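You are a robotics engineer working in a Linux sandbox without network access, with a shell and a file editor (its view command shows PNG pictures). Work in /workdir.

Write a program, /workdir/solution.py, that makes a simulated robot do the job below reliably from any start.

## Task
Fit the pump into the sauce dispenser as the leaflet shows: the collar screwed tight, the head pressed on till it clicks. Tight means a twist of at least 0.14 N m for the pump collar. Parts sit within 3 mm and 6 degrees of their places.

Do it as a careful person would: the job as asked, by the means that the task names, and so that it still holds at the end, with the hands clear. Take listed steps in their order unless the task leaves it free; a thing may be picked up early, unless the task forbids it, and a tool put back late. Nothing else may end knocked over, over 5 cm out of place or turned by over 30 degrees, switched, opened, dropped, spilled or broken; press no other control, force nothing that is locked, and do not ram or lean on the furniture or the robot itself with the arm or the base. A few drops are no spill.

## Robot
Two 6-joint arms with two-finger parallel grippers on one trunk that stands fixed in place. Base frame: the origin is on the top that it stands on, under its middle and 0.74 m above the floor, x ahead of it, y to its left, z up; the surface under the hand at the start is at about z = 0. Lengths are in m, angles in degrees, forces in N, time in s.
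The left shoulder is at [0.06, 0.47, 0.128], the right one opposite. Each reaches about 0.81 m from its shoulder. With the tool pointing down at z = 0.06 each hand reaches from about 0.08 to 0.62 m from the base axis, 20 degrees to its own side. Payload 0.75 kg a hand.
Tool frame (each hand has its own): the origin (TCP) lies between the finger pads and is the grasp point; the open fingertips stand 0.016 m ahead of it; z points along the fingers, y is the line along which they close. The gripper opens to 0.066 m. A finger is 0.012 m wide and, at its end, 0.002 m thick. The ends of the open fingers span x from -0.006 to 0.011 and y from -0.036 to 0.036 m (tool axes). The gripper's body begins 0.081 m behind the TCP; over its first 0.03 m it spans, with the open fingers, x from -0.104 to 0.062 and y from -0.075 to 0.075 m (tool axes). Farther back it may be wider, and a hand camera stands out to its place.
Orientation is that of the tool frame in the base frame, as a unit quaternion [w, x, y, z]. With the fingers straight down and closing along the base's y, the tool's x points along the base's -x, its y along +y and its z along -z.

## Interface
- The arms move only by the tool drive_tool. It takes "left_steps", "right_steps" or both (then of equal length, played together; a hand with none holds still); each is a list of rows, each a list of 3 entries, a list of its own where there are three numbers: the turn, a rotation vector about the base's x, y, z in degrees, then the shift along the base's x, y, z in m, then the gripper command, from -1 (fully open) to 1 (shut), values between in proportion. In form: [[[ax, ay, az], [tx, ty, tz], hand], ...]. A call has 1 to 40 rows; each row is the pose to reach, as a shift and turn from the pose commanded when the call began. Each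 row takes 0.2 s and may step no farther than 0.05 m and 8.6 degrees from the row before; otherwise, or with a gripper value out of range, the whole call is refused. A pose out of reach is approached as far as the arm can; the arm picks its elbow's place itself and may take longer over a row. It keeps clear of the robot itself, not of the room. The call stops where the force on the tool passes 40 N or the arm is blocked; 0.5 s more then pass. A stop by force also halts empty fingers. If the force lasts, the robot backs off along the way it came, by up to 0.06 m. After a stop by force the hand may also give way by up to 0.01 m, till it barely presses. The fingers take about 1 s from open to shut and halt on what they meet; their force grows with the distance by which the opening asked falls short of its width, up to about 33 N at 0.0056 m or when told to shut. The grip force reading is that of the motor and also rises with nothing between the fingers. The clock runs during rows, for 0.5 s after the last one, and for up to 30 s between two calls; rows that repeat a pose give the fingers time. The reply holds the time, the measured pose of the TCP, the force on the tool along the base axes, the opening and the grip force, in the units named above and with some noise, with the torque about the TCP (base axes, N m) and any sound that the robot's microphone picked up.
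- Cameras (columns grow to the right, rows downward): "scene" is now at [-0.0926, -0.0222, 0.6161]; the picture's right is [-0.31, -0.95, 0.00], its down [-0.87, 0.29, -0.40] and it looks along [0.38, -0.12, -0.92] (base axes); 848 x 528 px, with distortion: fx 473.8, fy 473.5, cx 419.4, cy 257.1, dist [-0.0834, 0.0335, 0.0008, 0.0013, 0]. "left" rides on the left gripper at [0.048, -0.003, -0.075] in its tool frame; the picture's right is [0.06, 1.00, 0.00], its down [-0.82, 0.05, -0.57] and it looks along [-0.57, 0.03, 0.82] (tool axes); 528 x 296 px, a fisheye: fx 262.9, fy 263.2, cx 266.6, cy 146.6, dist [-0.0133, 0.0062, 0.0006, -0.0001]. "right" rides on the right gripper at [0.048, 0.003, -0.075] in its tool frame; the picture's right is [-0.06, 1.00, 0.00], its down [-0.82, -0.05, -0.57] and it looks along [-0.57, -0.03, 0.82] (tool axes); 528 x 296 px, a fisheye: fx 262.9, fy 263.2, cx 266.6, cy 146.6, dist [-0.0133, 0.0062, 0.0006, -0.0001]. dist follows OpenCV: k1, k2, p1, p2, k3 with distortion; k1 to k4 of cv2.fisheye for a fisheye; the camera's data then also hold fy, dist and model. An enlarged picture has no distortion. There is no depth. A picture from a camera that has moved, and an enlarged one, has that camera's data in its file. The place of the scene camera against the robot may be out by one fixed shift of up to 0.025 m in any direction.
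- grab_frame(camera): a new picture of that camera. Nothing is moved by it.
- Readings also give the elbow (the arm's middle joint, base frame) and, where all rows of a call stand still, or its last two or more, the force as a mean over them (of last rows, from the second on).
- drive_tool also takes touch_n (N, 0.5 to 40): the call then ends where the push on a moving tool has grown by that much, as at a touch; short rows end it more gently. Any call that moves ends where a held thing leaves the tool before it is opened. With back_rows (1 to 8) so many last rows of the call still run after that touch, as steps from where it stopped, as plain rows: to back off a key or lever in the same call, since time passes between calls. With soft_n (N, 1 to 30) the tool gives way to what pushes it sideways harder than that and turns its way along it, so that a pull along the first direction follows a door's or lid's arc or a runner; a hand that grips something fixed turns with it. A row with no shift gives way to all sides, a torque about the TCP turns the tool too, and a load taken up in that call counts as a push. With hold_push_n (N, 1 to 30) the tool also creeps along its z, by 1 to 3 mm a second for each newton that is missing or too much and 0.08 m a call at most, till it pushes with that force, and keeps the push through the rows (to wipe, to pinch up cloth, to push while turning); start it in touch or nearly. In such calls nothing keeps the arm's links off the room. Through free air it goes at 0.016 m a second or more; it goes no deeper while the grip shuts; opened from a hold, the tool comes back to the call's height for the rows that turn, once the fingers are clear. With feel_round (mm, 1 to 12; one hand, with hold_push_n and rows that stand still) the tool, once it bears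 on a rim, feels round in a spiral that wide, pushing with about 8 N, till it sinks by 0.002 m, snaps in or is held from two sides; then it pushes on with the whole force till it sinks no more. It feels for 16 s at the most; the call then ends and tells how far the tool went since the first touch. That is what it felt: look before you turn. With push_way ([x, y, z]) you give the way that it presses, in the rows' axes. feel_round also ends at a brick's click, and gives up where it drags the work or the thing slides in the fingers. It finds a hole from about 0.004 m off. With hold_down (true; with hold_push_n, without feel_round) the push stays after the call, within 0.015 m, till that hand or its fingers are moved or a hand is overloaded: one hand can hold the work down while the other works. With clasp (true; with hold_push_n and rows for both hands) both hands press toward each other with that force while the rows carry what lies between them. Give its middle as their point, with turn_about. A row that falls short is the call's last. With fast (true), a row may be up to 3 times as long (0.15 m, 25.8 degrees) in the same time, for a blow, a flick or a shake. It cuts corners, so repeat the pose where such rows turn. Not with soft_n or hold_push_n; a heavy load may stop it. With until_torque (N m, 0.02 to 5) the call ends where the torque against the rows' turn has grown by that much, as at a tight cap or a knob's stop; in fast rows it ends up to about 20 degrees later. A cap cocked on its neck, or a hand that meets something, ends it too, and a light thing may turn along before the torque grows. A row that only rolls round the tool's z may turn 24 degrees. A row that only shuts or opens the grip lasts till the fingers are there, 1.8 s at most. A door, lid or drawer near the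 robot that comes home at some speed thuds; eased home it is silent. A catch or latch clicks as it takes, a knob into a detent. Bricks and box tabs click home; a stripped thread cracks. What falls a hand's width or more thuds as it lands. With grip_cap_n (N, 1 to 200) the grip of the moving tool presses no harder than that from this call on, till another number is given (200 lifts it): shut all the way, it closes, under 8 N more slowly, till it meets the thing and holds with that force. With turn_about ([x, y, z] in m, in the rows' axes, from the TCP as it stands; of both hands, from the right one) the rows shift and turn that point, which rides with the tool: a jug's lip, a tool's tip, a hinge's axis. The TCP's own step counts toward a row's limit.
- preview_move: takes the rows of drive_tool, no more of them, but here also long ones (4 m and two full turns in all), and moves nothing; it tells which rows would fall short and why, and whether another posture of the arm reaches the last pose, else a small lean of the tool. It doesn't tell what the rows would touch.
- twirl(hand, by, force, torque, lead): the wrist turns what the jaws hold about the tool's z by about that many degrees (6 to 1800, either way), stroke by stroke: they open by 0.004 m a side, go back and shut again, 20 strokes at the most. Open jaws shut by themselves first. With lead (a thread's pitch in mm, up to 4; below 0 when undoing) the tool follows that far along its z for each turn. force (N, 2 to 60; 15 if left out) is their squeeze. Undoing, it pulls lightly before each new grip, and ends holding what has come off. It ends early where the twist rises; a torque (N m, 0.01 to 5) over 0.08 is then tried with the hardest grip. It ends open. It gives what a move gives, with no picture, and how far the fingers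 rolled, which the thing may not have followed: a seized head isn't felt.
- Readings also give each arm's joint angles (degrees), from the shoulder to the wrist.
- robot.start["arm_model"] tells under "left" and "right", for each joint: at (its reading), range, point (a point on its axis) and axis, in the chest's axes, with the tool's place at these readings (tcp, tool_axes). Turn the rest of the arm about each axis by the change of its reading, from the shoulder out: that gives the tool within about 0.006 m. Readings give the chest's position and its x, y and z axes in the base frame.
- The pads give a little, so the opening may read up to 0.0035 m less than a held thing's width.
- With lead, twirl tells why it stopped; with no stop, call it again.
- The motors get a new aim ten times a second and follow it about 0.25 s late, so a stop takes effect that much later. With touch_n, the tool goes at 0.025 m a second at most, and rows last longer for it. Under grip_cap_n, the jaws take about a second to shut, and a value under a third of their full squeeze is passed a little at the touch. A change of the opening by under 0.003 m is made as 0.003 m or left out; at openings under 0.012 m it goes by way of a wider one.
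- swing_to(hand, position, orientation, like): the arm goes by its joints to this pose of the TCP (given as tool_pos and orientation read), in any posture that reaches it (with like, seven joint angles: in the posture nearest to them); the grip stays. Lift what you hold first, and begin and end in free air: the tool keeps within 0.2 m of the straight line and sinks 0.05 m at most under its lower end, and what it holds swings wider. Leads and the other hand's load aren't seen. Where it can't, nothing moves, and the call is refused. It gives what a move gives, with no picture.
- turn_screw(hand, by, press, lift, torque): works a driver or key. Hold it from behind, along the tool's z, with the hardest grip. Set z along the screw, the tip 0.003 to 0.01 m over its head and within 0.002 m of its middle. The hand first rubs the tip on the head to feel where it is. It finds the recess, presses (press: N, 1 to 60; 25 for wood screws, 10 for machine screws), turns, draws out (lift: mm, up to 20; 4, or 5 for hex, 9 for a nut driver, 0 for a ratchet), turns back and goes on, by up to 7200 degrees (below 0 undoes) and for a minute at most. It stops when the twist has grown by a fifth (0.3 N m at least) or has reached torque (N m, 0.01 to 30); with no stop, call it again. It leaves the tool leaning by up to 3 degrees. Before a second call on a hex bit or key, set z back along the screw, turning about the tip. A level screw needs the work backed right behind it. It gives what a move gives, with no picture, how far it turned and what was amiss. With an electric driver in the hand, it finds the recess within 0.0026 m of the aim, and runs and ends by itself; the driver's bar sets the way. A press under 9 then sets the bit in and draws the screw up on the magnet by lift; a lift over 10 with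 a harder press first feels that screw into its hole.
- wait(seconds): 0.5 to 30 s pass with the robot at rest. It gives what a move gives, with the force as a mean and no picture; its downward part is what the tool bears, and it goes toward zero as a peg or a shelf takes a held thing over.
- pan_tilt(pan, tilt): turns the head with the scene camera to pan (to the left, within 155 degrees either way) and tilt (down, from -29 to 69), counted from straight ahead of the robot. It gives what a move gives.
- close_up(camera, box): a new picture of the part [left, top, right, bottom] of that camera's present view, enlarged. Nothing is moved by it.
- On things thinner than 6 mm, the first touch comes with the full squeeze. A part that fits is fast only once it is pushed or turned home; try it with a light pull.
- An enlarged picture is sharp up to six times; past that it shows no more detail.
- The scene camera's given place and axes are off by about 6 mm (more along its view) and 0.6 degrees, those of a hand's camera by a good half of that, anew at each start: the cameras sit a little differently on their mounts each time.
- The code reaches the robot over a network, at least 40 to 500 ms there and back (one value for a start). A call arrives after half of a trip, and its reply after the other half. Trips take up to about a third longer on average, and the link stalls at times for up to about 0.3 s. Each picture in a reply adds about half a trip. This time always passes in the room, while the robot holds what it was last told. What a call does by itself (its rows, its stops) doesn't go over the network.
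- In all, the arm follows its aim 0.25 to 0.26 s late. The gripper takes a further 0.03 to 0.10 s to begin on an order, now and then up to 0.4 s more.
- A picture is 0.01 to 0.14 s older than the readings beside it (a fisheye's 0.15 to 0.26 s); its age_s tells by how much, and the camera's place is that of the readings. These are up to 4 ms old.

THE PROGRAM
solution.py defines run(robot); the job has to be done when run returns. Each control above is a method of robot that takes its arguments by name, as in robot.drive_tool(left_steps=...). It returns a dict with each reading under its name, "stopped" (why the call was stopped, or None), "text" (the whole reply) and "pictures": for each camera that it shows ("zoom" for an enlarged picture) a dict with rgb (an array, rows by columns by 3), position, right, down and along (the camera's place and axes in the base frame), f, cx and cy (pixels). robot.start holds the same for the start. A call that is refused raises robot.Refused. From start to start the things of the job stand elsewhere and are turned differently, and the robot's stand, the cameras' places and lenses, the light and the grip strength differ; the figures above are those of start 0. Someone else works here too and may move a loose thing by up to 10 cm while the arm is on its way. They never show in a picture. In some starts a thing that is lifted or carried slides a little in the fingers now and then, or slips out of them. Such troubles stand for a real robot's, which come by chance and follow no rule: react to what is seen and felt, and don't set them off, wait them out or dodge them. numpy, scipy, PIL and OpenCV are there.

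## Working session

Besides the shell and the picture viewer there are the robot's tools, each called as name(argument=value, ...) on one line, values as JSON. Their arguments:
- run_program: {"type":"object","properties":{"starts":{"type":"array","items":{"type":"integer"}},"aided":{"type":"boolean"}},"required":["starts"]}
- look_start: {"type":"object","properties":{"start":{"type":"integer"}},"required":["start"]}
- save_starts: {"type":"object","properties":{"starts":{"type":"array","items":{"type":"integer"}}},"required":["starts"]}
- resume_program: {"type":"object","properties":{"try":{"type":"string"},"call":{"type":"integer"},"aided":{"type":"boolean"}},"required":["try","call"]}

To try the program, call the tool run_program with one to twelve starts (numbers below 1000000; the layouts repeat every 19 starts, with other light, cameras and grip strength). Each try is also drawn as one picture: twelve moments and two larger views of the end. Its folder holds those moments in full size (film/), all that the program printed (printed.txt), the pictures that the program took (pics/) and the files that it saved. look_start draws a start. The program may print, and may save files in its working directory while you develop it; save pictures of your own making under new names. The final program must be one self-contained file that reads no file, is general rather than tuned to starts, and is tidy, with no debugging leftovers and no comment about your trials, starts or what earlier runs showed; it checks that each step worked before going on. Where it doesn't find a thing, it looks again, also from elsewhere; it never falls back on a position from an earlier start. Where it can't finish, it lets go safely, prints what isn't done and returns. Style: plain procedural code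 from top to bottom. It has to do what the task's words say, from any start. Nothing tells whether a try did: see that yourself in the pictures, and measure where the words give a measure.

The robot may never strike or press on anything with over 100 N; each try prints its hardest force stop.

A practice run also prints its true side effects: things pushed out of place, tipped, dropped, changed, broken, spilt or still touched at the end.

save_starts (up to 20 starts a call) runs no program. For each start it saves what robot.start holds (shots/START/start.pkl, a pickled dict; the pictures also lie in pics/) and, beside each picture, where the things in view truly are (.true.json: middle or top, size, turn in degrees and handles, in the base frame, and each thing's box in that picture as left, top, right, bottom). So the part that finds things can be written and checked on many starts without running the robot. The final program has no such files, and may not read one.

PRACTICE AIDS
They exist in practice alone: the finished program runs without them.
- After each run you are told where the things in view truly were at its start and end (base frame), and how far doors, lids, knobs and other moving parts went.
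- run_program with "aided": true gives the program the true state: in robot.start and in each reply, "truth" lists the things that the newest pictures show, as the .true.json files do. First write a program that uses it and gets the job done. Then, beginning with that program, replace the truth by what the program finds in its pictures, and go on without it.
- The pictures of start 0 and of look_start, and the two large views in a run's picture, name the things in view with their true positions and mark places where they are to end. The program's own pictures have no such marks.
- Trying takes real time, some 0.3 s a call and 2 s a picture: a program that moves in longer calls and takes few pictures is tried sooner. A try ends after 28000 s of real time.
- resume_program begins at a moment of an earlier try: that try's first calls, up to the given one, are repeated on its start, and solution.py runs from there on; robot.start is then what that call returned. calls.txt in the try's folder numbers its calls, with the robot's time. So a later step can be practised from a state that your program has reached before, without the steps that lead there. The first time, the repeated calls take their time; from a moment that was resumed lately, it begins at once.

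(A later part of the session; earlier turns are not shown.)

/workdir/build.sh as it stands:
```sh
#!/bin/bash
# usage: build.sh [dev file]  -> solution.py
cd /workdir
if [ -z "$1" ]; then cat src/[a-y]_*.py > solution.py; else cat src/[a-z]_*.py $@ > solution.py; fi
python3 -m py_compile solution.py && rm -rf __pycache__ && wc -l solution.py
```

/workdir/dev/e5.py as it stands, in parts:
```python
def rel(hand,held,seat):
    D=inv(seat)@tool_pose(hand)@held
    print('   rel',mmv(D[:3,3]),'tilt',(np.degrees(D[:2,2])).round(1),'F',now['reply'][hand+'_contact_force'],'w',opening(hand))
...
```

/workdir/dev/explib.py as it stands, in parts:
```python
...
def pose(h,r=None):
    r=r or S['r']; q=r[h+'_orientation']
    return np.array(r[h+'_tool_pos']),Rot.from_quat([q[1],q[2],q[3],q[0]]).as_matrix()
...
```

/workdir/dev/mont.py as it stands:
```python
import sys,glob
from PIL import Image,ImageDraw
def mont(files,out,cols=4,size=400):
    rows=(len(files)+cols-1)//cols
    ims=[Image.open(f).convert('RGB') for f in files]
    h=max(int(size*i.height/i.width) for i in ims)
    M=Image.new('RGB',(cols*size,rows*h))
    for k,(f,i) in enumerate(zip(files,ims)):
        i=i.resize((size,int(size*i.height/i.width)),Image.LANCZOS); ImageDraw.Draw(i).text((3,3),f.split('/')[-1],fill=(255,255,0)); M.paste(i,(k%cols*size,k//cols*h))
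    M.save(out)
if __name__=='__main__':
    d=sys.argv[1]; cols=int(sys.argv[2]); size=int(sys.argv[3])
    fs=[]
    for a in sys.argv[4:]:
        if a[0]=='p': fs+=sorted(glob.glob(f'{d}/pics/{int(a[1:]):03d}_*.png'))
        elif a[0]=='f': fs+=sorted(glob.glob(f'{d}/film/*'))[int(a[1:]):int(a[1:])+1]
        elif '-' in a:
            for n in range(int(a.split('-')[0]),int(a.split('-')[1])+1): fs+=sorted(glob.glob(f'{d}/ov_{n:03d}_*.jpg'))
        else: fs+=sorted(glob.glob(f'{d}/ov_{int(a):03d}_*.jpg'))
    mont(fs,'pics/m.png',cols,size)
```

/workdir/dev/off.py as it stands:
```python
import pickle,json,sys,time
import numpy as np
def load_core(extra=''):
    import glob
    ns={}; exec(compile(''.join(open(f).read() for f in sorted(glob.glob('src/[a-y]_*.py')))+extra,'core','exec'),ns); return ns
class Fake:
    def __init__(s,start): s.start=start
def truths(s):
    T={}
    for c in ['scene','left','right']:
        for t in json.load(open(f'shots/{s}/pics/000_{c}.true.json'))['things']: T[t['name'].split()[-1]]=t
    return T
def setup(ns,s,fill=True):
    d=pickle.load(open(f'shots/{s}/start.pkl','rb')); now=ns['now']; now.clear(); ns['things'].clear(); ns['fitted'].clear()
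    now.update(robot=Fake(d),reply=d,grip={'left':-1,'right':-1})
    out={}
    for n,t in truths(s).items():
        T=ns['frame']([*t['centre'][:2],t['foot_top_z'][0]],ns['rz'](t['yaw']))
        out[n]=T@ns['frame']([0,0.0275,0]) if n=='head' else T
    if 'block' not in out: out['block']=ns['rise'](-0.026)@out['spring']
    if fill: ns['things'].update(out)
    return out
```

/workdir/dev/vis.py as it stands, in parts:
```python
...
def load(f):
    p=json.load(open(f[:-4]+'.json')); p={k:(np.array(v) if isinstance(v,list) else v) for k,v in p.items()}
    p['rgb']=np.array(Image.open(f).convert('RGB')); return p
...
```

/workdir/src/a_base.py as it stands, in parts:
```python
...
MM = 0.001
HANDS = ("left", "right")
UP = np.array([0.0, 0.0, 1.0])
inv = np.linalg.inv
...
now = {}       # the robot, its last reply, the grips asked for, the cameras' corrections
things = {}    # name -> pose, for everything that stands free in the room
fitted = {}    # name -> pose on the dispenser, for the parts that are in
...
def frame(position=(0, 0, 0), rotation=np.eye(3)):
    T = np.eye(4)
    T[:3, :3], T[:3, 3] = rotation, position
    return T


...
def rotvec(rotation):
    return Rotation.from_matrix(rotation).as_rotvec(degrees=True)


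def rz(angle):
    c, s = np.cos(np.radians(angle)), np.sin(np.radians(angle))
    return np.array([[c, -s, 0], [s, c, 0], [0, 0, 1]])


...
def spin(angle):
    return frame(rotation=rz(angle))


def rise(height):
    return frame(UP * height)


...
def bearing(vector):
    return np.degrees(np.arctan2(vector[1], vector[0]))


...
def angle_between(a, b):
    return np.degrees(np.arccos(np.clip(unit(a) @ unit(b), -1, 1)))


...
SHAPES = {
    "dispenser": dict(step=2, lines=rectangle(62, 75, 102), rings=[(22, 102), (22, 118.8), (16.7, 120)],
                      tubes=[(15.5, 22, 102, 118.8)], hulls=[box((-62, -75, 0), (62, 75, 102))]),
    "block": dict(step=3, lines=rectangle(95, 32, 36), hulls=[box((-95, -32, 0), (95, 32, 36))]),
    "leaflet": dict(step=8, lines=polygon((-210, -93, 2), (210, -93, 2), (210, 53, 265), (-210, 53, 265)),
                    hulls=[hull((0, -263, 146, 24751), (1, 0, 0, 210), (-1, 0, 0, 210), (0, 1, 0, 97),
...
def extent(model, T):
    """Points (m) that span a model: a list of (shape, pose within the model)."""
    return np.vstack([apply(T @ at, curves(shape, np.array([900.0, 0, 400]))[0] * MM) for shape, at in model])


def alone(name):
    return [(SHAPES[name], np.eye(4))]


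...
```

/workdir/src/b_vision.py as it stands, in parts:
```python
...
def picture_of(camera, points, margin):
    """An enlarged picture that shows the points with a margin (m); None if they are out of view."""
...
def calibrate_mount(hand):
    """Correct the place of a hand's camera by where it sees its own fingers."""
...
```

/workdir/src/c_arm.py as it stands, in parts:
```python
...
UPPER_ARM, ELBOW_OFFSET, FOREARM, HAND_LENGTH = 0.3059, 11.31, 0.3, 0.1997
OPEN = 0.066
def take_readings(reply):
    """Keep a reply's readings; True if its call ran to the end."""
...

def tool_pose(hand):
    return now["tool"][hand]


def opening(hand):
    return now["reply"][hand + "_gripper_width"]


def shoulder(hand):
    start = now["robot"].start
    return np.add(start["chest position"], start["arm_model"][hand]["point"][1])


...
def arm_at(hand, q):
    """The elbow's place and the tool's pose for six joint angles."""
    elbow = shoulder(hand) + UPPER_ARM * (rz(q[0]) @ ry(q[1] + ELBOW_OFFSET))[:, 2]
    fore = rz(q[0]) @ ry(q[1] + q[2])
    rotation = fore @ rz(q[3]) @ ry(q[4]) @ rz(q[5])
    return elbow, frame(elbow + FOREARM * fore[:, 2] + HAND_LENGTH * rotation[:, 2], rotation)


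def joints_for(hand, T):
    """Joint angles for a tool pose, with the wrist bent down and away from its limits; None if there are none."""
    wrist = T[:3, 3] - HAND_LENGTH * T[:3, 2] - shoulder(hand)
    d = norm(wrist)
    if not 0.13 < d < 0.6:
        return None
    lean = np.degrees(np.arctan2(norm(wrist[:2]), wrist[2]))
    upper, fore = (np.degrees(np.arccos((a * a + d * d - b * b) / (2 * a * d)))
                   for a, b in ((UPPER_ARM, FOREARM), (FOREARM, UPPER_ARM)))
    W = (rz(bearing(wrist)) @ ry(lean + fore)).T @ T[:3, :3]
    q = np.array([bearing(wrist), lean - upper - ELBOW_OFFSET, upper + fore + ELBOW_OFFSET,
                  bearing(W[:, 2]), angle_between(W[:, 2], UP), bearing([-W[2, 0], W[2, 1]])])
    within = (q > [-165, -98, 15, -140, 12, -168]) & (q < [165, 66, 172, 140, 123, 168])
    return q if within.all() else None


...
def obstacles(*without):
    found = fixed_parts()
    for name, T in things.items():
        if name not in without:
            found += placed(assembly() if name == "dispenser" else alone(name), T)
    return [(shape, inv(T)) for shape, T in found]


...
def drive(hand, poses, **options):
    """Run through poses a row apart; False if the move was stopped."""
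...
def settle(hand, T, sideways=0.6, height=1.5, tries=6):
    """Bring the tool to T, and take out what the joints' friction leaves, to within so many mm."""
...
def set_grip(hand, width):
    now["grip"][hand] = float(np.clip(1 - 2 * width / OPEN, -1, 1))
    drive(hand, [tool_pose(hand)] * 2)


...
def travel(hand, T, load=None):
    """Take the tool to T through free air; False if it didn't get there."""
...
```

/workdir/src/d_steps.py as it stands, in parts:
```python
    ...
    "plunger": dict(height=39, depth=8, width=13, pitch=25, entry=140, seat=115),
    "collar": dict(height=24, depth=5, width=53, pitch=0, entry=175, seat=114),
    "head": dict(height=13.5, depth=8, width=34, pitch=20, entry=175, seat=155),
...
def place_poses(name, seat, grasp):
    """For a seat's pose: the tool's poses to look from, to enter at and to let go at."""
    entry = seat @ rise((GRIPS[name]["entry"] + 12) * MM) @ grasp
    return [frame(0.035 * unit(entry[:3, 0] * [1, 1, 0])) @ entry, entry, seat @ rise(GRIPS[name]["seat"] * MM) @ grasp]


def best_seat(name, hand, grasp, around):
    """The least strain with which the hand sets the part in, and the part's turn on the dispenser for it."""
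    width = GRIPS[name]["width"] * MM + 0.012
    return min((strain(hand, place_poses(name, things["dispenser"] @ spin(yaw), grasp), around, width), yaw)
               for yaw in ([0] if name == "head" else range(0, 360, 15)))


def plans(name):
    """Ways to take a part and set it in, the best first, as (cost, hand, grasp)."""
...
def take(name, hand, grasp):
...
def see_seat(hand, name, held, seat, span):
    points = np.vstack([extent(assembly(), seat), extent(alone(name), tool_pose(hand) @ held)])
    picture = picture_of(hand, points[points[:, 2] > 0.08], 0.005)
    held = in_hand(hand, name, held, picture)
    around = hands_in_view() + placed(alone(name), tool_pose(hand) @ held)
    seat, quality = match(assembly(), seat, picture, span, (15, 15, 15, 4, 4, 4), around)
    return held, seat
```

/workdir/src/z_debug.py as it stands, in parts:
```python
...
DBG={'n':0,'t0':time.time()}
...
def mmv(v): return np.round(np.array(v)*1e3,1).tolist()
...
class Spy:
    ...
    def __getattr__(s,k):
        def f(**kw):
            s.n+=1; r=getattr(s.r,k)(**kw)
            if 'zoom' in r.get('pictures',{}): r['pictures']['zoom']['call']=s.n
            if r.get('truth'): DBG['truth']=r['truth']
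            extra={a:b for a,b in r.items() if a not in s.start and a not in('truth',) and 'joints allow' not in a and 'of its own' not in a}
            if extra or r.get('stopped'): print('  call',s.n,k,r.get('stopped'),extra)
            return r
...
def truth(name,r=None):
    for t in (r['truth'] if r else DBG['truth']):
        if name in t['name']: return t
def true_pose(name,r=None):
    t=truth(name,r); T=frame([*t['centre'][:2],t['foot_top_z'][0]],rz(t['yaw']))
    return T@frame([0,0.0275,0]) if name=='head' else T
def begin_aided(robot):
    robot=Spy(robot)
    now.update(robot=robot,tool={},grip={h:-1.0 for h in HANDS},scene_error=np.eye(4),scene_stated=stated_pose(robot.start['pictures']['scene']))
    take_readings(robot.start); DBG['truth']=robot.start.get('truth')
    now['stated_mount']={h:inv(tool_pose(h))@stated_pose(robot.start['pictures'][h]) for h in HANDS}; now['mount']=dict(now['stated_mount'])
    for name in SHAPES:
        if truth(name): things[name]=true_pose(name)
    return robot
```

View /workdir/pics/m.png

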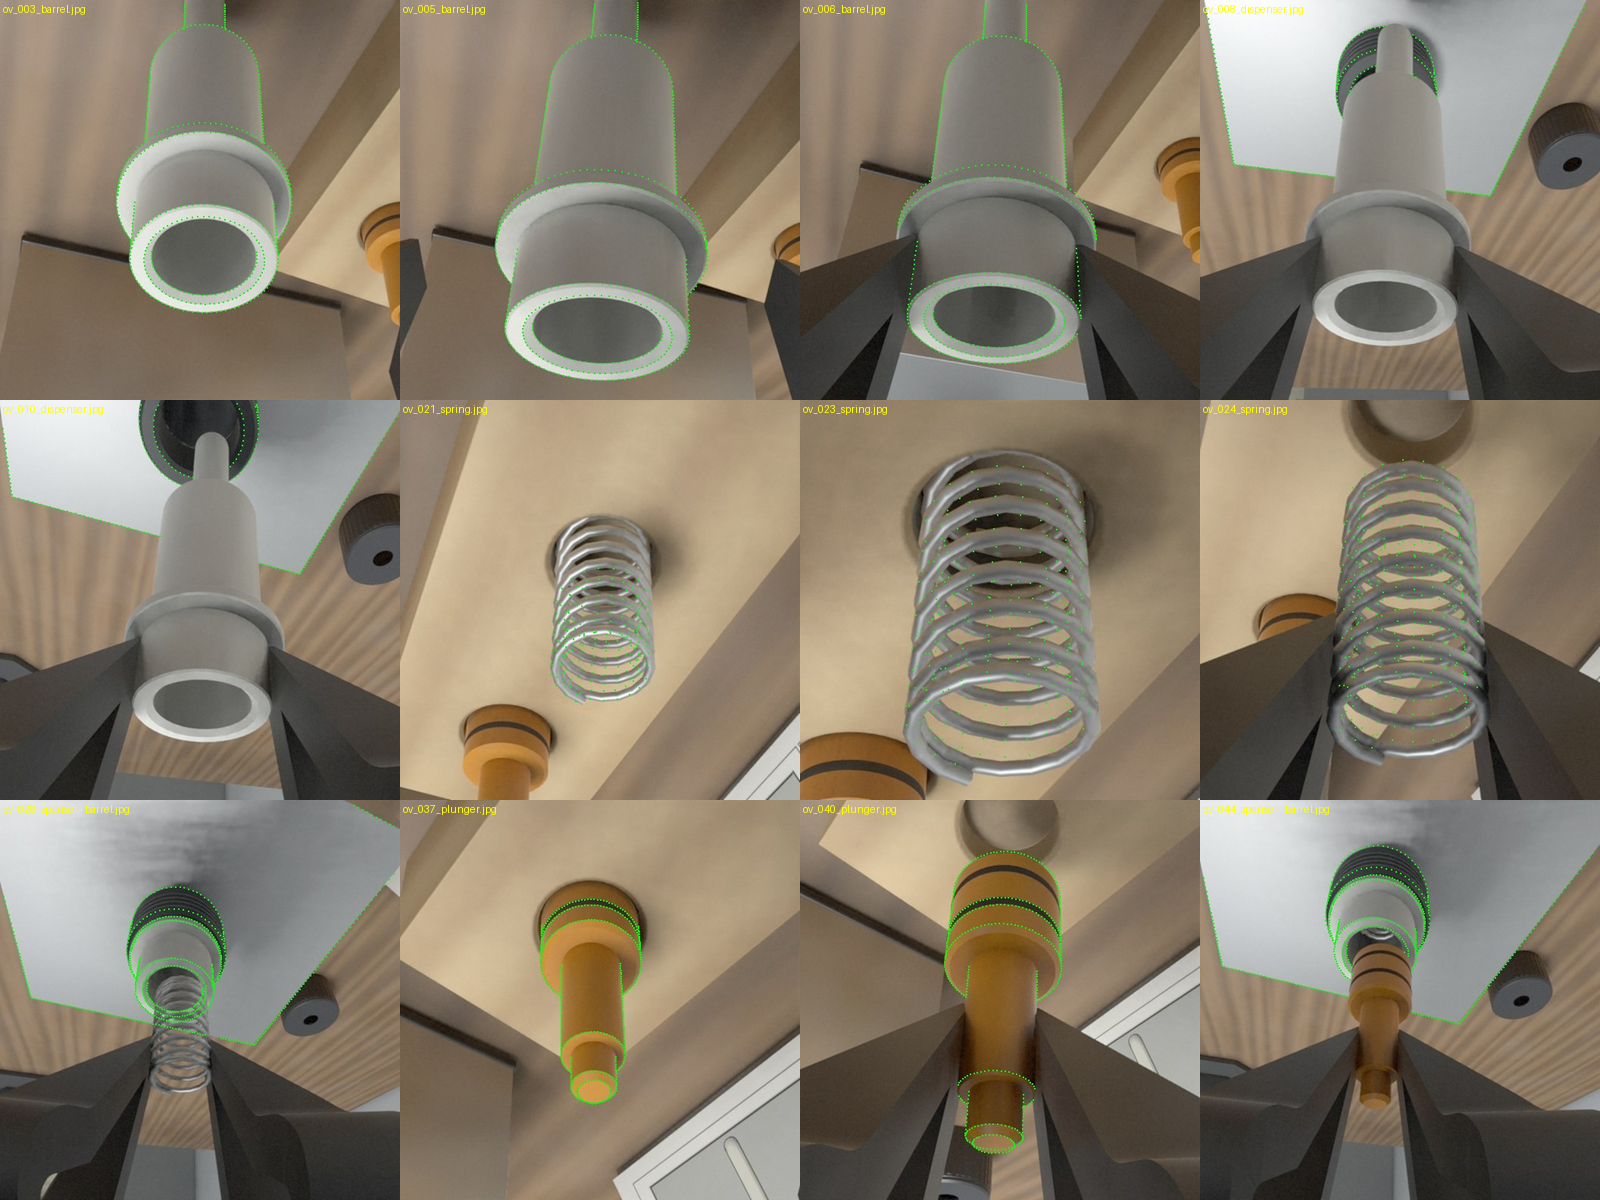

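```bash
cd /workdir && tail -3 runs/010_start15/calls.txt; tail -3 runs/010_start11/calls.txt; python3 - <<'E'
def sub(f,a,b):
    s=open(f).read(); assert a in s,(f,a); open(f,'w').write(s.replace(a,b))
sub('src/c_arm.py','''def tool_pose(hand):
    return now["tool"][hand]
''','''def tool_pose(hand):
    return now["tool"][hand] @ now["skew"][hand]
''')
sub('src/c_arm.py','''    return elbow, frame(elbow + FOREARM * fore[:, 2] + HAND_LENGTH * rotation[:, 2], rotation)
''','''    return elbow, frame(elbow + FOREARM * fore[:, 2] + HAND_LENGTH * rotation[:, 2], rotation) @ now["skew"][hand]
''')
sub('src/c_arm.py','''    wrist = T[:3, 3] - HAND_LENGTH * T[:3, 2] - shoulder(hand)
    d = norm''','''    T = T @ inv(now["skew"][hand])
    wrist = T[:3, 3] - HAND_LENGTH * T[:3, 2] - shoulder(hand)
    d = norm''')
open('src/b_vision.py','a').write('''

def correct_skew(hand, seen, rotation):
    """Correct the hand's orientation reading by a thing, seen at a pose, whose rotation is known; its new pose."""
    T = tool_pose(hand)
    now["skew"][hand] = now["skew"][hand] @ frame(rotation=T[:3, :3].T @ rotation @ seen[:3, :3].T @ T[:3, :3])
    return tool_pose(hand) @ inv(T) @ seen
''')
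sub('src/z_debug.py','''tool={},grip''','''tool={},skew={h:np.eye(4) for h in HANDS},grip''')
sub('src/z_debug.py','''def begin_aided(robot):
    robot=Spy(robot)
''','''def begin_aided(robot,shot=None):
    robot=Spy(robot); first=robot.start
    if shot is not None: robot.start=pickle.load(open('/workdir/shots/%d/start.pkl'%shot,'rb'))
''')
sub('src/z_debug.py','''    for name in SHAPES:
        if truth(name): things[name]=true_pose(name)
''','''    take_readings(first); DBG['truth']=first.get('truth') or DBG['truth']
    for name in SHAPES:
        if DBG['truth'] and truth(name): things[name]=true_pose(name)
''')
sub('src/z_debug.py','''and 'of its own' not in a}''','''and 'of its own' not in a and 'mean force' not in a}''')
sub('src/d_steps.py','''"collar": dict(height=24, depth=5, width=53, pitch=0, entry=175, seat=114),''','''"collar": dict(height=24, depth=5, width=53, pitch=0, entry=175, seat=118),''')
sub('dev/off.py',"now.update(robot=Fake(d),reply=d,grip={'left':-1,'right':-1})","now.update(robot=Fake(d),reply=d,grip={'left':-1,'right':-1},tool={},skew={'left':np.eye(4),'right':np.eye(4)}); ns['take_readings'](d)")
E
cat > dev/e6.py <<'E'
def show(tag,hand):
    r=now['reply']; print(tag,'t',r['time'],'p',mmv(tool_pose(hand)[:3,3]),'F',r[hand+'_contact_force'],'T',r[hand+'_ft_torque'],'w',opening(hand),r[hand+'_finger_force'],'q6',r[hand+'_joint angles'][-1])
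def peek(*names):
    picture_of('scene',extent(alone('dispenser'),things['dispenser']),0.03)
    for n in names: print('      ',truth(n))
def run(robot):
    robot=begin_aided(robot,15)
    for n,z in (('barrel',28),('spring',76),('plunger',116)): fitted[n]=rise(z*MM); things.pop(n)
    things['block']=frame([0.304,0.164,0],rz(-98))
    print(calibrate_mount('right'))
    name='collar'
    cost,hand,grasp=plans(name)[0]; print(cost,hand,angle_between(grasp[:3,2],-UP),joints_for(hand,things[name]@grasp))
    held=take(name,hand,grasp); print('grasp err',mmv((held@grasp)[:3,3]),rotvec((held@grasp)[:3,:3]))
    yaw=best_seat(name,hand,inv(held),obstacles())[1]
    seat=things['dispenser']
    print(travel(hand,place_poses(name,seat@spin(yaw),inv(held))[0],extent(alone(name),held)[::20]))
    held,seat=see_seat(hand,name,held,seat,0.022); rel(hand,held,seat)
    seat=correct_skew(hand,seat,things['dispenser'][:3,:3]); print('skew',rotvec(now['skew'][hand][:3,:3]))
    for z in [182,150,143,132,124]:
        settle(hand,seat@spin(yaw)@rise(z*MM)@inv(held),tries=4 if z>=132 else 0); rel(hand,held,seat)
        held,seat=see_seat(hand,name,held,seat,0.004); rel(hand,held,seat); print('   ',truth(name))
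    show('above',hand)
    drive(hand,[tool_pose(hand)]*10,hold_push_n=5); show('pushed',hand); peek('collar','plunger')
    print('CALL',robot.n)
    for k in range(4):
        r=robot.twirl(hand=hand,by=540,force=15,torque=0.2,lead=3); take_readings(r); print(r['text']); show('twirl',hand); peek('collar','plunger','dispenser')
        print('CALL',robot.n)
E
./build.sh dev/e6.py
```

```text
117 163.2 s close_up
118 168.1 s drive_tool
119 168.6 s close_up
110 117.9 s close_up
111 121.9 s drive_tool
112 122.1 s close_up
814 solution.py
```

resume_program(try="010_start15", call=119, aided=true)

```text
start 15: the program crashed; ended at 202 s after 21 calls; force stops 0; side effects: sp collar is still touched; picture: runs/011_start15/film.png
truly, at the start (base frame, m): sauce dispenser middle [0.237, -0.032, 0.06], turned -92.0 degrees; pump barrel middle [0.214, 0.144, 0.056], turned -131.0 degrees; pump spring middle [0.304, 0.164, 0.046], turned -98.0 degrees; pump plunger middle [0.295, 0.105, 0.055], turned -98.0 degrees; pump collar middle [0.393, -0.117, 0.019], turned -156.0 degrees; pump head middle [0.381, -0.299, 0.012], turned -126.0 degrees; pump parts block middle [0.304, 0.164, 0.018], turned -98.0 degrees; pump leaflet middle [0.488, 0.195, 0.133], turned -93.0 degrees
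truly, at the end (base frame, m): sauce dispenser middle [0.237, -0.032, 0.06], turned -92.0 degrees; pump barrel middle [0.237, -0.032, 0.084], turned -132.0 degrees; pump spring middle [0.238, -0.032, 0.096], turned -128.0 degrees; pump plunger middle [0.237, -0.032, 0.145], turned -118.0 degrees; pump collar middle [0.227, -0.062, 0.216], turned -74.0 degrees; pump head middle [0.381, -0.299, 0.012], turned -126.0 degrees; pump parts block middle [0.304, 0.164, 0.018], turned -98.0 degrees; pump leaflet middle [0.488, 0.195, 0.133], turned -93.0 degrees
  match#1 right other q 0.81 d [-3.6, -1.8, 3.1] rot [0.1, 0.0, -0.2] t=169 (0.5s)
True
2.099472459200941 right 0.00011459665254114654 [46.623  32.3047 81.4549 -0.     66.2404 52.623 ]
  match#2 right collar q 0.45 d [7.8, -2.9, -1.8] rot [-1.7, -2.3, -0.0] t=176 (0.6s)
  match#3 right collar q 0.62 d [-2.3, 1.7, 1.4] rot [-0.7, -0.8, -0.0] t=181 (0.6s)
  match#4 right collar q 0.64 d [-1.8, 1.8, 0.1] rot [0.0, -0.2, 0.0] t=191 (0.3s)
width 0.051 33.0
  match#5 right collar q 0.61 d [-0.0, -2.7, 0.7] rot [0.0, 0.0, -0.0] t=196 (0.4s)
grasp err [0.9, -0.2, -5.1] [-0.413  -0.3104  0.0497]
True
  match#6 right collar q 0.53 d [0.0, 0.3, -0.2] rot [0.3, 0.0, -0.0] t=201 (0.4s)
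  match#7 right dispenser+barrel+plunger q 0.72 d [13.6, -8.1, -1.0] rot [-1.5, 0.8, 0.4] t=201 (0.6s)
Traceback (most recent call last):
  File "solution.py", line 804, in run
    held,seat=see_seat(hand,name,held,seat,0.022); rel(hand,held,seat)
                                                   ^^^
NameError: name 'rel' is not defined
```

```bash
cd /workdir && cat >> src/z_debug.py <<'E'
def rel(hand,held,seat):
    D=inv(seat)@tool_pose(hand)@held
    print('   rel',mmv(D[:3,3]),'tilt',(np.degrees(D[:2,2])).round(1),'yaw %.1f'%bearing(D[:,0]),'F',now['reply'][hand+'_contact_force'],'w',opening(hand))
def show(tag,hand):
    r=now['reply']; print(tag,'t',r['time'],'p',mmv(tool_pose(hand)[:3,3]),'F',r[hand+'_contact_force'],'T',r[hand+'_ft_torque'],'w',opening(hand),r[hand+'_finger_force'],'q6',r[hand+'_joint angles'][-1],'call',now['robot'].n)
def peek(*names):
    picture_of('scene',extent(alone('dispenser'),things['dispenser']),0.03)
    for n in names: print('      ',truth(n))
E
sed -i '1,5d' dev/e6.py; head -3 dev/e6.py; ./build.sh dev/e6.py
```

```text
def run(robot):
    robot=begin_aided(robot,15)
    for n,z in (('barrel',28),('spring',76),('plunger',116)): fitted[n]=rise(z*MM); things.pop(n)
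817 solution.py
```

resume_program(try="010_start15", call=119, aided=true)

```text
start 15: the program crashed; ended at 169 s after 0 calls; force stops 0; side effects: none; picture: runs/012_start15/film.png
truly, at the start (base frame, m): sauce dispenser middle [0.237, -0.032, 0.06], turned -92.0 degrees; pump barrel middle [0.214, 0.144, 0.056], turned -131.0 degrees; pump spring middle [0.304, 0.164, 0.046], turned -98.0 degrees; pump plunger middle [0.295, 0.105, 0.055], turned -98.0 degrees; pump collar middle [0.393, -0.117, 0.019], turned -156.0 degrees; pump head middle [0.381, -0.299, 0.012], turned -126.0 degrees; pump parts block middle [0.304, 0.164, 0.018], turned -98.0 degrees; pump leaflet middle [0.488, 0.195, 0.133], turned -93.0 degrees
truly, at the end (base frame, m): sauce dispenser middle [0.237, -0.032, 0.06], turned -92.0 degrees; pump barrel middle [0.237, -0.032, 0.084], turned -132.0 degrees; pump plunger middle [0.237, -0.032, 0.145], turned -118.0 degrees; pump collar middle [0.393, -0.117, 0.019], turned -156.0 degrees; pump head middle [0.381, -0.299, 0.012], turned -126.0 degrees; pump leaflet middle [0.488, 0.195, 0.133], turned -93.0 degrees
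Traceback (most recent call last):
  File "solution.py", line 798, in run
    for n,z in (('barrel',28),('spring',76),('plunger',116)): fitted[n]=rise(z*MM); things.pop(n)
                                                                                    ~~~~~~~~~~^^^
KeyError: 'spring'
```

```bash
cd /workdir && sed -i 's/things.pop(n)/things.pop(n,None)/' dev/e6.py; ./build.sh dev/e6.py
```

```text
817 solution.py
```

resume_program(try="010_start15", call=119, aided=true)

```text
start 15: the program ran to its end; ended at 472 s after 54 calls; force stops 0; side effects: sp collar is still touched; picture: runs/013_start15/film.png
truly, at the start (base frame, m): sauce dispenser middle [0.237, -0.032, 0.06], turned -92.0 degrees; pump barrel middle [0.214, 0.144, 0.056], turned -131.0 degrees; pump spring middle [0.304, 0.164, 0.046], turned -98.0 degrees; pump plunger middle [0.295, 0.105, 0.055], turned -98.0 degrees; pump collar middle [0.393, -0.117, 0.019], turned -156.0 degrees; pump head middle [0.381, -0.299, 0.012], turned -126.0 degrees; pump parts block middle [0.304, 0.164, 0.018], turned -98.0 degrees; pump leaflet middle [0.488, 0.195, 0.133], turned -93.0 degrees
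truly, at the end (base frame, m): sauce dispenser middle [0.237, -0.032, 0.06], turned -92.0 degrees; pump barrel middle [0.238, -0.032, 0.084], turned -132.0 degrees; pump plunger middle [0.237, -0.032, 0.145], turned -117.0 degrees; pump collar middle [0.237, -0.032, 0.132], turned 57.0 degrees; pump head middle [0.381, -0.299, 0.012], turned -126.0 degrees; pump parts block middle [0.304, 0.164, 0.018], turned -98.0 degrees; pump leaflet middle [0.488, 0.195, 0.133], turned -93.0 degrees
_contact_force: [1.8, 8.7, 8.2]
right_ft_torque: [-0.35, 0.14, 0.03]
right_gripper_width: 0.0518
right_finger_force: 12.6
right_joint angles: [68.5, 25.2, 0.0, 70.7, -2.5, 85.3, 136.1]
right_elbow: [0.1269, -0.3008, 0.374]
chest position: [-0.0, 0.0, 0.1281]
chest axes: [[1.0, 0.0, 0.0], [0.0, 1.0, 0.0], [0.0, 0.0, 1.0]]
head pan, tilt: [-21.9, 67.7]
fingers rolled: 3.0
strokes: 3
stopped: the arm has no room for the strokes
twirl t 413.7 p [242.2, -30.2, 143.7] F [1.8, 8.7, 8.2] T [-0.35, 0.14, 0.03] w 0.0518 12.6 q6 136.1 call 51
       {'name': 'pump collar', 'centre': [0.237, -0.032, 0.132], 'size': [0.053, 0.053, 0.038], 'yaw': 59.0, 'tilt': 0, 'foot_top_z': [0.114, 0.151]}
       {'name': 'pump plunger', 'centre': [0.237, -0.032, 0.145], 'size': [0.022, 0.022, 0.058], 'yaw': -117.0, 'tilt': 0, 'foot_top_z': [0.116, 0.174]}
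       {'name': 'sauce dispenser', 'centre': [0.237, -0.032, 0.06], 'size': [0.124, 0.15, 0.12], 'yaw': -92.0, 'tilt': 0, 'foot_top_z': [0.0, 0.12]}
CALL 52
  call 53 twirl the arm has no room for the strokes {'fingers rolled': 3.0, 'strokes': 3}
time: 471.0
left_tool_pos: [0.3014, 0.4691, 0.3687]
left_orientation: [0.017, -0.002, 1.0, 0.0]
left_contact_force: [0.8, -0.6, 0.4]
left_ft_torque: [0.01, -0.03, -0.03]
left_gripper_width: 0.0274
left_finger_force: 0.1
left_joint angles: [0.2, -17.4, 0.0, 80.4, 0.0, 115.0, 0.4]
left_elbow: [0.0271, 0.4701, 0.4321]
right_tool_pos: [0.2425, -0.0289, 0.1486]
right_orientation: [0.021, 0.802, 0.596, 0.001]
right_contact_force: [-1.5, 0.6, 2.2]
right_ft_torque: [-0.01, -0.2, 0.03]
right_gripper_width: 0.0518
right_finger_force: 13.0
right_joint angles: [68.4, 25.4, 0.0, 69.5, -2.1, 86.2, 175.2]
right_elbow: [0.1271, -0.2999, 0.374]
chest position: [-0.0, 0.0, 0.1281]
chest axes: [[1.0, 0.0, 0.0], [0.0, 1.0, 0.0], [0.0, 0.0, 1.0]]
head pan, tilt: [-21.9, 67.7]
fingers rolled: 3.0
strokes: 3
stopped: the arm has no room for the strokes
twirl t 471.0 p [242.5, -28.9, 148.6] F [-1.5, 0.6, 2.2] T [-0.01, -0.2, 0.03] w 0.0518 13.0 q6 175.2 call 53
       {'name': 'pump collar', 'centre': [0.237, -0.032, 0.132], 'size': [0.053, 0.053, 0.038], 'yaw': 57.0, 'tilt': 0, 'foot_top_z': [0.114, 0.151]}
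       {'name': 'pump plunger', 'centre': [0.237, -0.032, 0.145], 'size': [0.022, 0.022, 0.058], 'yaw': -117.0, 'tilt': 0, 'foot_top_z': [0.116, 0.174]}
       {'name': 'sauce dispenser', 'centre': [0.237, -0.032, 0.06], 'size': [0.124, 0.15, 0.12], 'yaw': -92.0, 'tilt': 0, 'foot_top_z': [0.0, 0.12]}
CALL 54
```

```bash
cd /workdir && grep -vE "^(left_|right_|chest|head pan|time:)" runs/013_start15/printed.txt | cut -c1-250; python3 dev/mont.py runs/013_start15 4 400 2 4 5 7 9 11 15 17
```

```text
  match#1 right other q 0.81 d [-3.8, -2.0, 3.2] rot [0.1, 0.0, -0.2] t=169 (0.5s)
True
2.099472459200941 right 0.00011459665254114654 [46.623  32.3047 81.4549 -0.     66.2404 52.623 ]
  match#2 right collar q 0.46 d [7.7, -2.9, -1.8] rot [-2.0, -2.0, -0.0] t=176 (0.6s)
  match#3 right collar q 0.63 d [-2.4, 1.8, 1.7] rot [-0.5, -1.0, 0.0] t=181 (0.7s)
  match#4 right collar q 0.66 d [-1.6, 1.5, -0.2] rot [0.1, -0.2, 0.0] t=191 (0.4s)
width 0.0511 32.9
  match#5 right collar q 0.57 d [0.2, -2.2, 1.5] rot [0.0, -0.2, 0.0] t=196 (0.4s)
grasp err [2.4, -0.2, -2.6] [-0.1247 -0.6958  0.039 ]
True
  match#6 right collar q 0.54 d [-0.1, -0.1, -0.0] rot [-0.1, 0.1, 0.0] t=202 (0.4s)
  match#7 right dispenser+barrel+plunger q 0.71 d [10.1, -4.2, -20.8] rot [-1.5, 0.1, 0.3] t=202 (0.9s)
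   rel [30.7, -15.7, 213.9] tilt [1.4 2.4] yaw 14.3 F [6.7, 15.5, 5.0] w 0.0511
skew [-0.3561 -1.464   0.2076]
   rel [-1.2, -1.1, 182.8] tilt [-0.  -0.1] yaw 15.2 F [2.1, 6.1, 4.4] w 0.0511
  match#8 right collar q 0.53 d [-0.0, 0.2, -0.2] rot [0.2, 0.1, 0.0] t=210 (0.3s)
  match#9 right dispenser+barrel+plunger q 0.79 d [7.6, 0.0, 17.7] rot [-0.0, -4.2, 0.0] t=210 (0.3s)
   rel [-0.3, 3.2, 164.9] tilt [0.1 4.2] yaw 15.1 F [2.1, 6.1, 4.4] w 0.0511
    {'name': 'pump collar', 'centre': [0.241, -0.031, 0.183], 'size': [0.053, 0.053, 0.038], 'yaw': -73.0, 'tilt': 4, 'foot_top_z': [0.162, 0.204]}
   rel [0.1, -0.6, 149.4] tilt [-0.1 -0. ] yaw 15.0 F [0.7, -0.9, -5.1] w 0.0511
  match#10 right collar q 0.61 d [0.0, -0.2, 0.1] rot [-0.2, -0.0, -0.0] t=218 (0.2s)
  match#11 right dispenser+barrel+plunger q 0.84 d [-0.9, 1.0, 1.2] rot [0.3, -0.1, 0.6] t=218 (0.3s)
   rel [1.4, 0.1, 148.3] tilt [-0.5  0. ] yaw 14.5 F [0.7, -0.9, -5.1] w 0.0511
    {'name': 'pump collar', 'centre': [0.237, -0.033, 0.166], 'size': [0.053, 0.053, 0.038], 'yaw': -74.0, 'tilt': 1, 'foot_top_z': [0.147, 0.186]}
   rel [-0.1, 0.2, 142.8] tilt [-0.  -0.1] yaw 14.9 F [5.8, 16.7, 2.8] w 0.0511
  match#12 right collar q 0.61 d [0.0, -0.0, -0.0] rot [-0.1, -0.0, -0.0] t=221 (0.2s)
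  match#13 right dispenser+barrel+plunger q 0.78 d [-0.5, -0.4, -0.2] rot [-0.2, 0.1, 0.1] t=221 (0.3s)
   rel [1.1, 0.1, 143.0] tilt [ 0.1 -0.2] yaw 14.8 F [5.8, 16.7, 2.8] w 0.0511
    {'name': 'pump collar', 'centre': [0.237, -0.032, 0.161], 'size': [0.053, 0.053, 0.038], 'yaw': -73.0, 'tilt': 1, 'foot_top_z': [0.142, 0.18]}
   rel [0.9, -0.1, 133.8] tilt [0.1 0.1] yaw 15.1 F [-2.7, -8.9, -2.5] w 0.0511
  match#14 right collar q 0.59 d [0.0, 0.1, -0.1] rot [0.1, -0.0, 0.0] t=228 (0.2s)
  match#15 right dispenser+barrel+plunger q 0.69 d [-0.7, -0.0, -0.2] rot [-0.1, 0.0, 0.2] t=228 (0.3s)
   rel [1.8, 0.1, 133.6] tilt [ 0.4 -0.1] yaw 15.0 F [-2.7, -8.9, -2.5] w 0.0511
    {'name': 'pump collar', 'centre': [0.237, -0.033, 0.152], 'size': [0.053, 0.053, 0.038], 'yaw': -73.0, 'tilt': 0, 'foot_top_z': [0.133, 0.171]}
   rel [-1.3, 2.5, 128.8] tilt [ 0.3 -0.4] yaw 15.0 F [-2.9, -4.5, 2.4] w 0.0511
  match#16 right collar q 0.59 d [-0.0, -0.1, 0.0] rot [-0.1, 0.0, -0.0] t=231 (0.2s)
  match#17 right dispenser+barrel+plunger q 0.56 d [-1.7, -0.8, 0.3] rot [-0.5, 1.3, -0.2] t=231 (0.3s)
   rel [-0.0, 1.4, 127.8] tilt [ 0.8 -1.7] yaw 15.2 F [-2.9, -4.5, 2.4] w 0.0511
    {'name': 'pump collar', 'centre': [0.24, -0.031, 0.146], 'size': [0.053, 0.053, 0.038], 'yaw': -73.0, 'tilt': 1, 'foot_top_z': [0.127, 0.166]}
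above t 230.8 p [244.6, -26.4, 153.1] F [-2.9, -4.5, 2.4] T [-0.24, 0.23, 0.02] w 0.0511 33.0 q6 -4.1 call 44
pushed t 235.1 p [244.0, -24.4, 144.9] F [-1.0, -0.6, 8.0] T [-0.21, 0.17, -0.01] w 0.0511 33.1 q6 -4.0 call 45
       {'name': 'pump collar', 'centre': [0.239, -0.03, 0.138], 'size': [0.053, 0.053, 0.038], 'yaw': -73.0, 'tilt': 1, 'foot_top_z': [0.119, 0.157]}
       {'name': 'pump plunger', 'centre': [0.238, -0.03, 0.146], 'size': [0.022, 0.022, 0.058], 'yaw': -119.0, 'tilt': 3, 'foot_top_z': [0.116, 0.175]}
CALL 46
  call 47 twirl None {'fingers rolled': 175.0, 'strokes': 5}
fingers rolled: 175.0
strokes: 5
twirl t 298.3 p [242.6, -29.8, 144.3] F [0.6, 4.3, 1.4] T [-0.22, 0.18, -0.02] w 0.0659 0.2 q6 121.4 call 47
       {'name': 'pump collar', 'centre': [0.237, -0.032, 0.133], 'size': [0.053, 0.053, 0.038], 'yaw': 111.0, 'tilt': 0, 'foot_top_z': [0.114, 0.152]}
       {'name': 'pump plunger', 'centre': [0.237, -0.032, 0.145], 'size': [0.022, 0.022, 0.058], 'yaw': -117.0, 'tilt': 0, 'foot_top_z': [0.116, 0.174]}
       {'name': 'sauce dispenser', 'centre': [0.237, -0.032, 0.06], 'size': [0.124, 0.15, 0.12], 'yaw': -92.0, 'tilt': 0, 'foot_top_z': [0.0, 0.12]}
CALL 48
  call 49 twirl the arm has no room for the strokes {'fingers rolled': 43.0, 'strokes': 4}
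fingers rolled: 43.0
strokes: 4
stopped: the arm has no room for the strokes
twirl t 356.7 p [242.3, -30.3, 141.9] F [1.6, 8.6, 8.3] T [-0.38, 0.04, 0.04] w 0.0515 12.4 q6 148.9 call 49
       {'name': 'pump collar', 'centre': [0.237, -0.032, 0.133], 'size': [0.053, 0.053, 0.038], 'yaw': 65.0, 'tilt': 0, 'foot_top_z': [0.114, 0.151]}
       {'name': 'pump plunger', 'centre': [0.237, -0.032, 0.145], 'size': [0.022, 0.022, 0.058], 'yaw': -117.0, 'tilt': 0, 'foot_top_z': [0.116, 0.174]}
       {'name': 'sauce dispenser', 'centre': [0.237, -0.032, 0.06], 'size': [0.124, 0.15, 0.12], 'yaw': -92.0, 'tilt': 0, 'foot_top_z': [0.0, 0.12]}
CALL 50
  call 51 twirl the arm has no room for the strokes {'fingers rolled': 3.0, 'strokes': 3}
fingers rolled: 3.0
strokes: 3
stopped: the arm has no room for the strokes
twirl t 413.7 p [242.2, -30.2, 143.7] F [1.8, 8.7, 8.2] T [-0.35, 0.14, 0.03] w 0.0518 12.6 q6 136.1 call 51
       {'name': 'pump collar', 'centre': [0.237, -0.032, 0.132], 'size': [0.053, 0.053, 0.038], 'yaw': 59.0, 'tilt': 0, 'foot_top_z': [0.114, 0.151]}
       {'name': 'pump plunger', 'centre': [0.237, -0.032, 0.145], 'size': [0.022, 0.022, 0.058], 'yaw': -117.0, 'tilt': 0, 'foot_top_z': [0.116, 0.174]}
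       {'name': 'sauce dispenser', 'centre': [0.237, -0.032, 0.06], 'size': [0.124, 0.15, 0.12], 'yaw': -92.0, 'tilt': 0, 'foot_top_z': [0.0, 0.12]}
CALL 52
  call 53 twirl the arm has no room for the strokes {'fingers rolled': 3.0, 'strokes': 3}
fingers rolled: 3.0
strokes: 3
stopped: the arm has no room for the strokes
twirl t 471.0 p [242.5, -28.9, 148.6] F [-1.5, 0.6, 2.2] T [-0.01, -0.2, 0.03] w 0.0518 13.0 q6 175.2 call 53
       {'name': 'pump collar', 'centre': [0.237, -0.032, 0.132], 'size': [0.053, 0.053, 0.038], 'yaw': 57.0, 'tilt': 0, 'foot_top_z': [0.114, 0.151]}
       {'name': 'pump plunger', 'centre': [0.237, -0.032, 0.145], 'size': [0.022, 0.022, 0.058], 'yaw': -117.0, 'tilt': 0, 'foot_top_z': [0.116, 0.174]}
       {'name': 'sauce dispenser', 'centre': [0.237, -0.032, 0.06], 'size': [0.124, 0.15, 0.12], 'yaw': -92.0, 'tilt': 0, 'foot_top_z': [0.0, 0.12]}
CALL 54
```

View /workdir/pics/m.png

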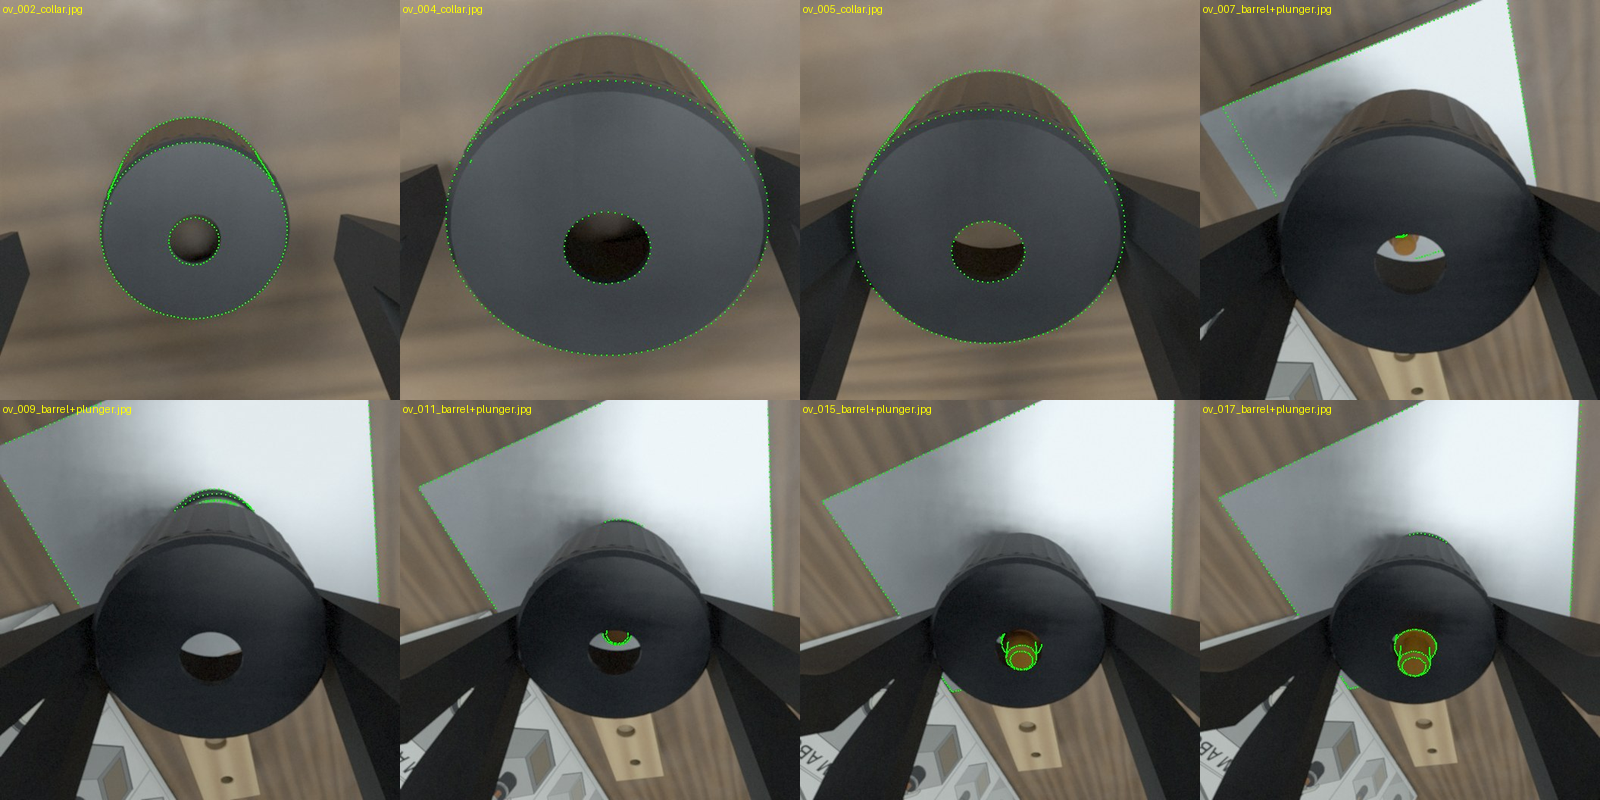

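```bash
cd /workdir && tail -12 runs/013_start15/calls.txt; cat > dev/e7.py <<'E'
def roll(hand,angle,step=20,**kw):
    T=tool_pose(hand); n=int(np.ceil(abs(angle)/step))
    return drive(hand,[T@spin(angle*k/n) for k in range(1,n+1)],**kw)
def run(robot):
    robot=begin_aided(robot,15)
    hand='right'; now['grip'][hand]=1.0
    show('begin',hand)
    for k in range(7):
        q6=now['reply'][hand+'_joint angles'][-1]
        ok=roll(hand,150-q6,15,until_torque=0.1,hold_push_n=4); show('stroke',hand); peek('collar','dispenser')
        if not ok: print(now['reply']['text'][-300:]); break
        set_grip(hand,OPEN); show('open',hand)
        roll(hand,-300,23); show('back',hand)
        set_grip(hand,0); show('shut',hand)
    for k in range(5):
        drive(hand,[tool_pose(hand)]*3); show('still',hand)
        roll(hand,3,1); show('more',hand); peek('collar','dispenser')
E
./build.sh dev/e7.py
```

```text
162 230.8 s drive_tool
163 231.4 s close_up
164 235.1 s drive_tool
165 235.6 s close_up
166 298.3 s twirl
167 298.8 s close_up
168 356.7 s twirl
169 357.1 s close_up
170 413.7 s twirl
171 414.1 s close_up
172 471.0 s twirl
173 471.6 s close_up
812 solution.py
```

resume_program(try="013_start15", call=165, aided=true)

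```text
start 15: the program ran to its end; ended at 260 s after 17 calls; force stops 1, the hardest at 40 N; side effects: sp collar is still touched; picture: runs/014_start15/film.png
truly, at the start (base frame, m): sauce dispenser middle [0.237, -0.032, 0.06], turned -92.0 degrees; pump barrel middle [0.214, 0.144, 0.056], turned -131.0 degrees; pump spring middle [0.304, 0.164, 0.046], turned -98.0 degrees; pump plunger middle [0.295, 0.105, 0.055], turned -98.0 degrees; pump collar middle [0.393, -0.117, 0.019], turned -156.0 degrees; pump head middle [0.381, -0.299, 0.012], turned -126.0 degrees; pump parts block middle [0.304, 0.164, 0.018], turned -98.0 degrees; pump leaflet middle [0.488, 0.195, 0.133], turned -93.0 degrees
truly, at the end (base frame, m): sauce dispenser middle [0.237, -0.032, 0.06], turned -92.0 degrees; pump barrel middle [0.237, -0.031, 0.084], turned -128.0 degrees; pump plunger middle [0.237, -0.031, 0.145], turned -114.0 degrees; pump collar middle [0.237, -0.031, 0.134], turned -162.0 degrees; pump head middle [0.381, -0.299, 0.012], turned -126.0 degrees; pump parts block middle [0.304, 0.164, 0.018], turned -98.0 degrees; pump leaflet middle [0.488, 0.195, 0.133], turned -93.0 degrees
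.89, 0.06, 0.09] w 0.0511 32.9 q6 73.1 call 6
  call 7 drive_tool None {'stops so far': '1, the hardest at 40 N'}
more t 246.7 p [245.5, -28.7, 140.5] F [-0.9, -2.8, -2.7] T [0.72, -0.09, 0.14] w 0.0511 33.2 q6 76.0 call 7
       {'name': 'pump collar', 'centre': [0.237, -0.031, 0.134], 'size': [0.053, 0.053, 0.038], 'yaw': -153.0, 'tilt': 0, 'foot_top_z': [0.115, 0.153]}
       {'name': 'sauce dispenser', 'centre': [0.237, -0.031, 0.06], 'size': [0.124, 0.15, 0.12], 'yaw': -92.0, 'tilt': 0, 'foot_top_z': [0.0, 0.121]}
  call 9 drive_tool None {'stops so far': '1, the hardest at 40 N'}
still t 248.9 p [245.5, -28.8, 140.5] F [-1.2, -0.9, -1.8] T [0.68, -0.21, 0.1] w 0.0511 32.8 q6 76.0 call 9
  call 10 drive_tool None {'stops so far': '1, the hardest at 40 N'}
more t 250.5 p [245.5, -29.0, 140.4] F [-3.9, -11.7, -7.0] T [0.88, -0.13, 0.15] w 0.0511 33.0 q6 79.2 call 10
       {'name': 'pump collar', 'centre': [0.237, -0.031, 0.134], 'size': [0.053, 0.053, 0.038], 'yaw': -156.0, 'tilt': 0, 'foot_top_z': [0.115, 0.153]}
       {'name': 'sauce dispenser', 'centre': [0.237, -0.031, 0.06], 'size': [0.124, 0.15, 0.12], 'yaw': -92.0, 'tilt': 0, 'foot_top_z': [0.0, 0.12]}
  call 12 drive_tool None {'stops so far': '1, the hardest at 40 N'}
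still t 252.8 p [245.5, -28.9, 140.4] F [-3.3, -9.1, -5.8] T [0.82, -0.32, 0.16] w 0.0511 33.0 q6 79.2 call 12
  call 13 drive_tool None {'stops so far': '1, the hardest at 40 N'}
more t 254.6 p [245.5, -29.2, 140.3] F [-2.0, -7.0, -4.4] T [0.87, -0.23, 0.16] w 0.0511 32.8 q6 82.2 call 13
       {'name': 'pump collar', 'centre': [0.237, -0.031, 0.134], 'size': [0.053, 0.053, 0.038], 'yaw': -159.0, 'tilt': 0, 'foot_top_z': [0.115, 0.153]}
       {'name': 'sauce dispenser', 'centre': [0.237, -0.032, 0.06], 'size': [0.124, 0.15, 0.12], 'yaw': -92.0, 'tilt': 0, 'foot_top_z': [0.0, 0.12]}
  call 15 drive_tool None {'stops so far': '1, the hardest at 40 N'}
still t 257.0 p [245.5, -29.1, 140.4] F [-2.9, -9.4, -5.5] T [0.81, -0.34, 0.14] w 0.0511 33.1 q6 82.2 call 15
  call 16 drive_tool None {'stops so far': '1, the hardest at 40 N'}
more t 258.6 p [245.5, -29.3, 140.3] F [0.5, 0.2, 1.3] T [0.49, -0.01, 0.15] w 0.0512 32.8 q6 84.8 call 16
       {'name': 'pump collar', 'centre': [0.237, -0.031, 0.134], 'size': [0.053, 0.053, 0.038], 'yaw': -162.0, 'tilt': 0, 'foot_top_z': [0.115, 0.153]}
       {'name': 'sauce dispenser', 'centre': [0.237, -0.032, 0.06], 'size': [0.124, 0.15, 0.12], 'yaw': -92.0, 'tilt': 0, 'foot_top_z': [0.0, 0.12]}
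```

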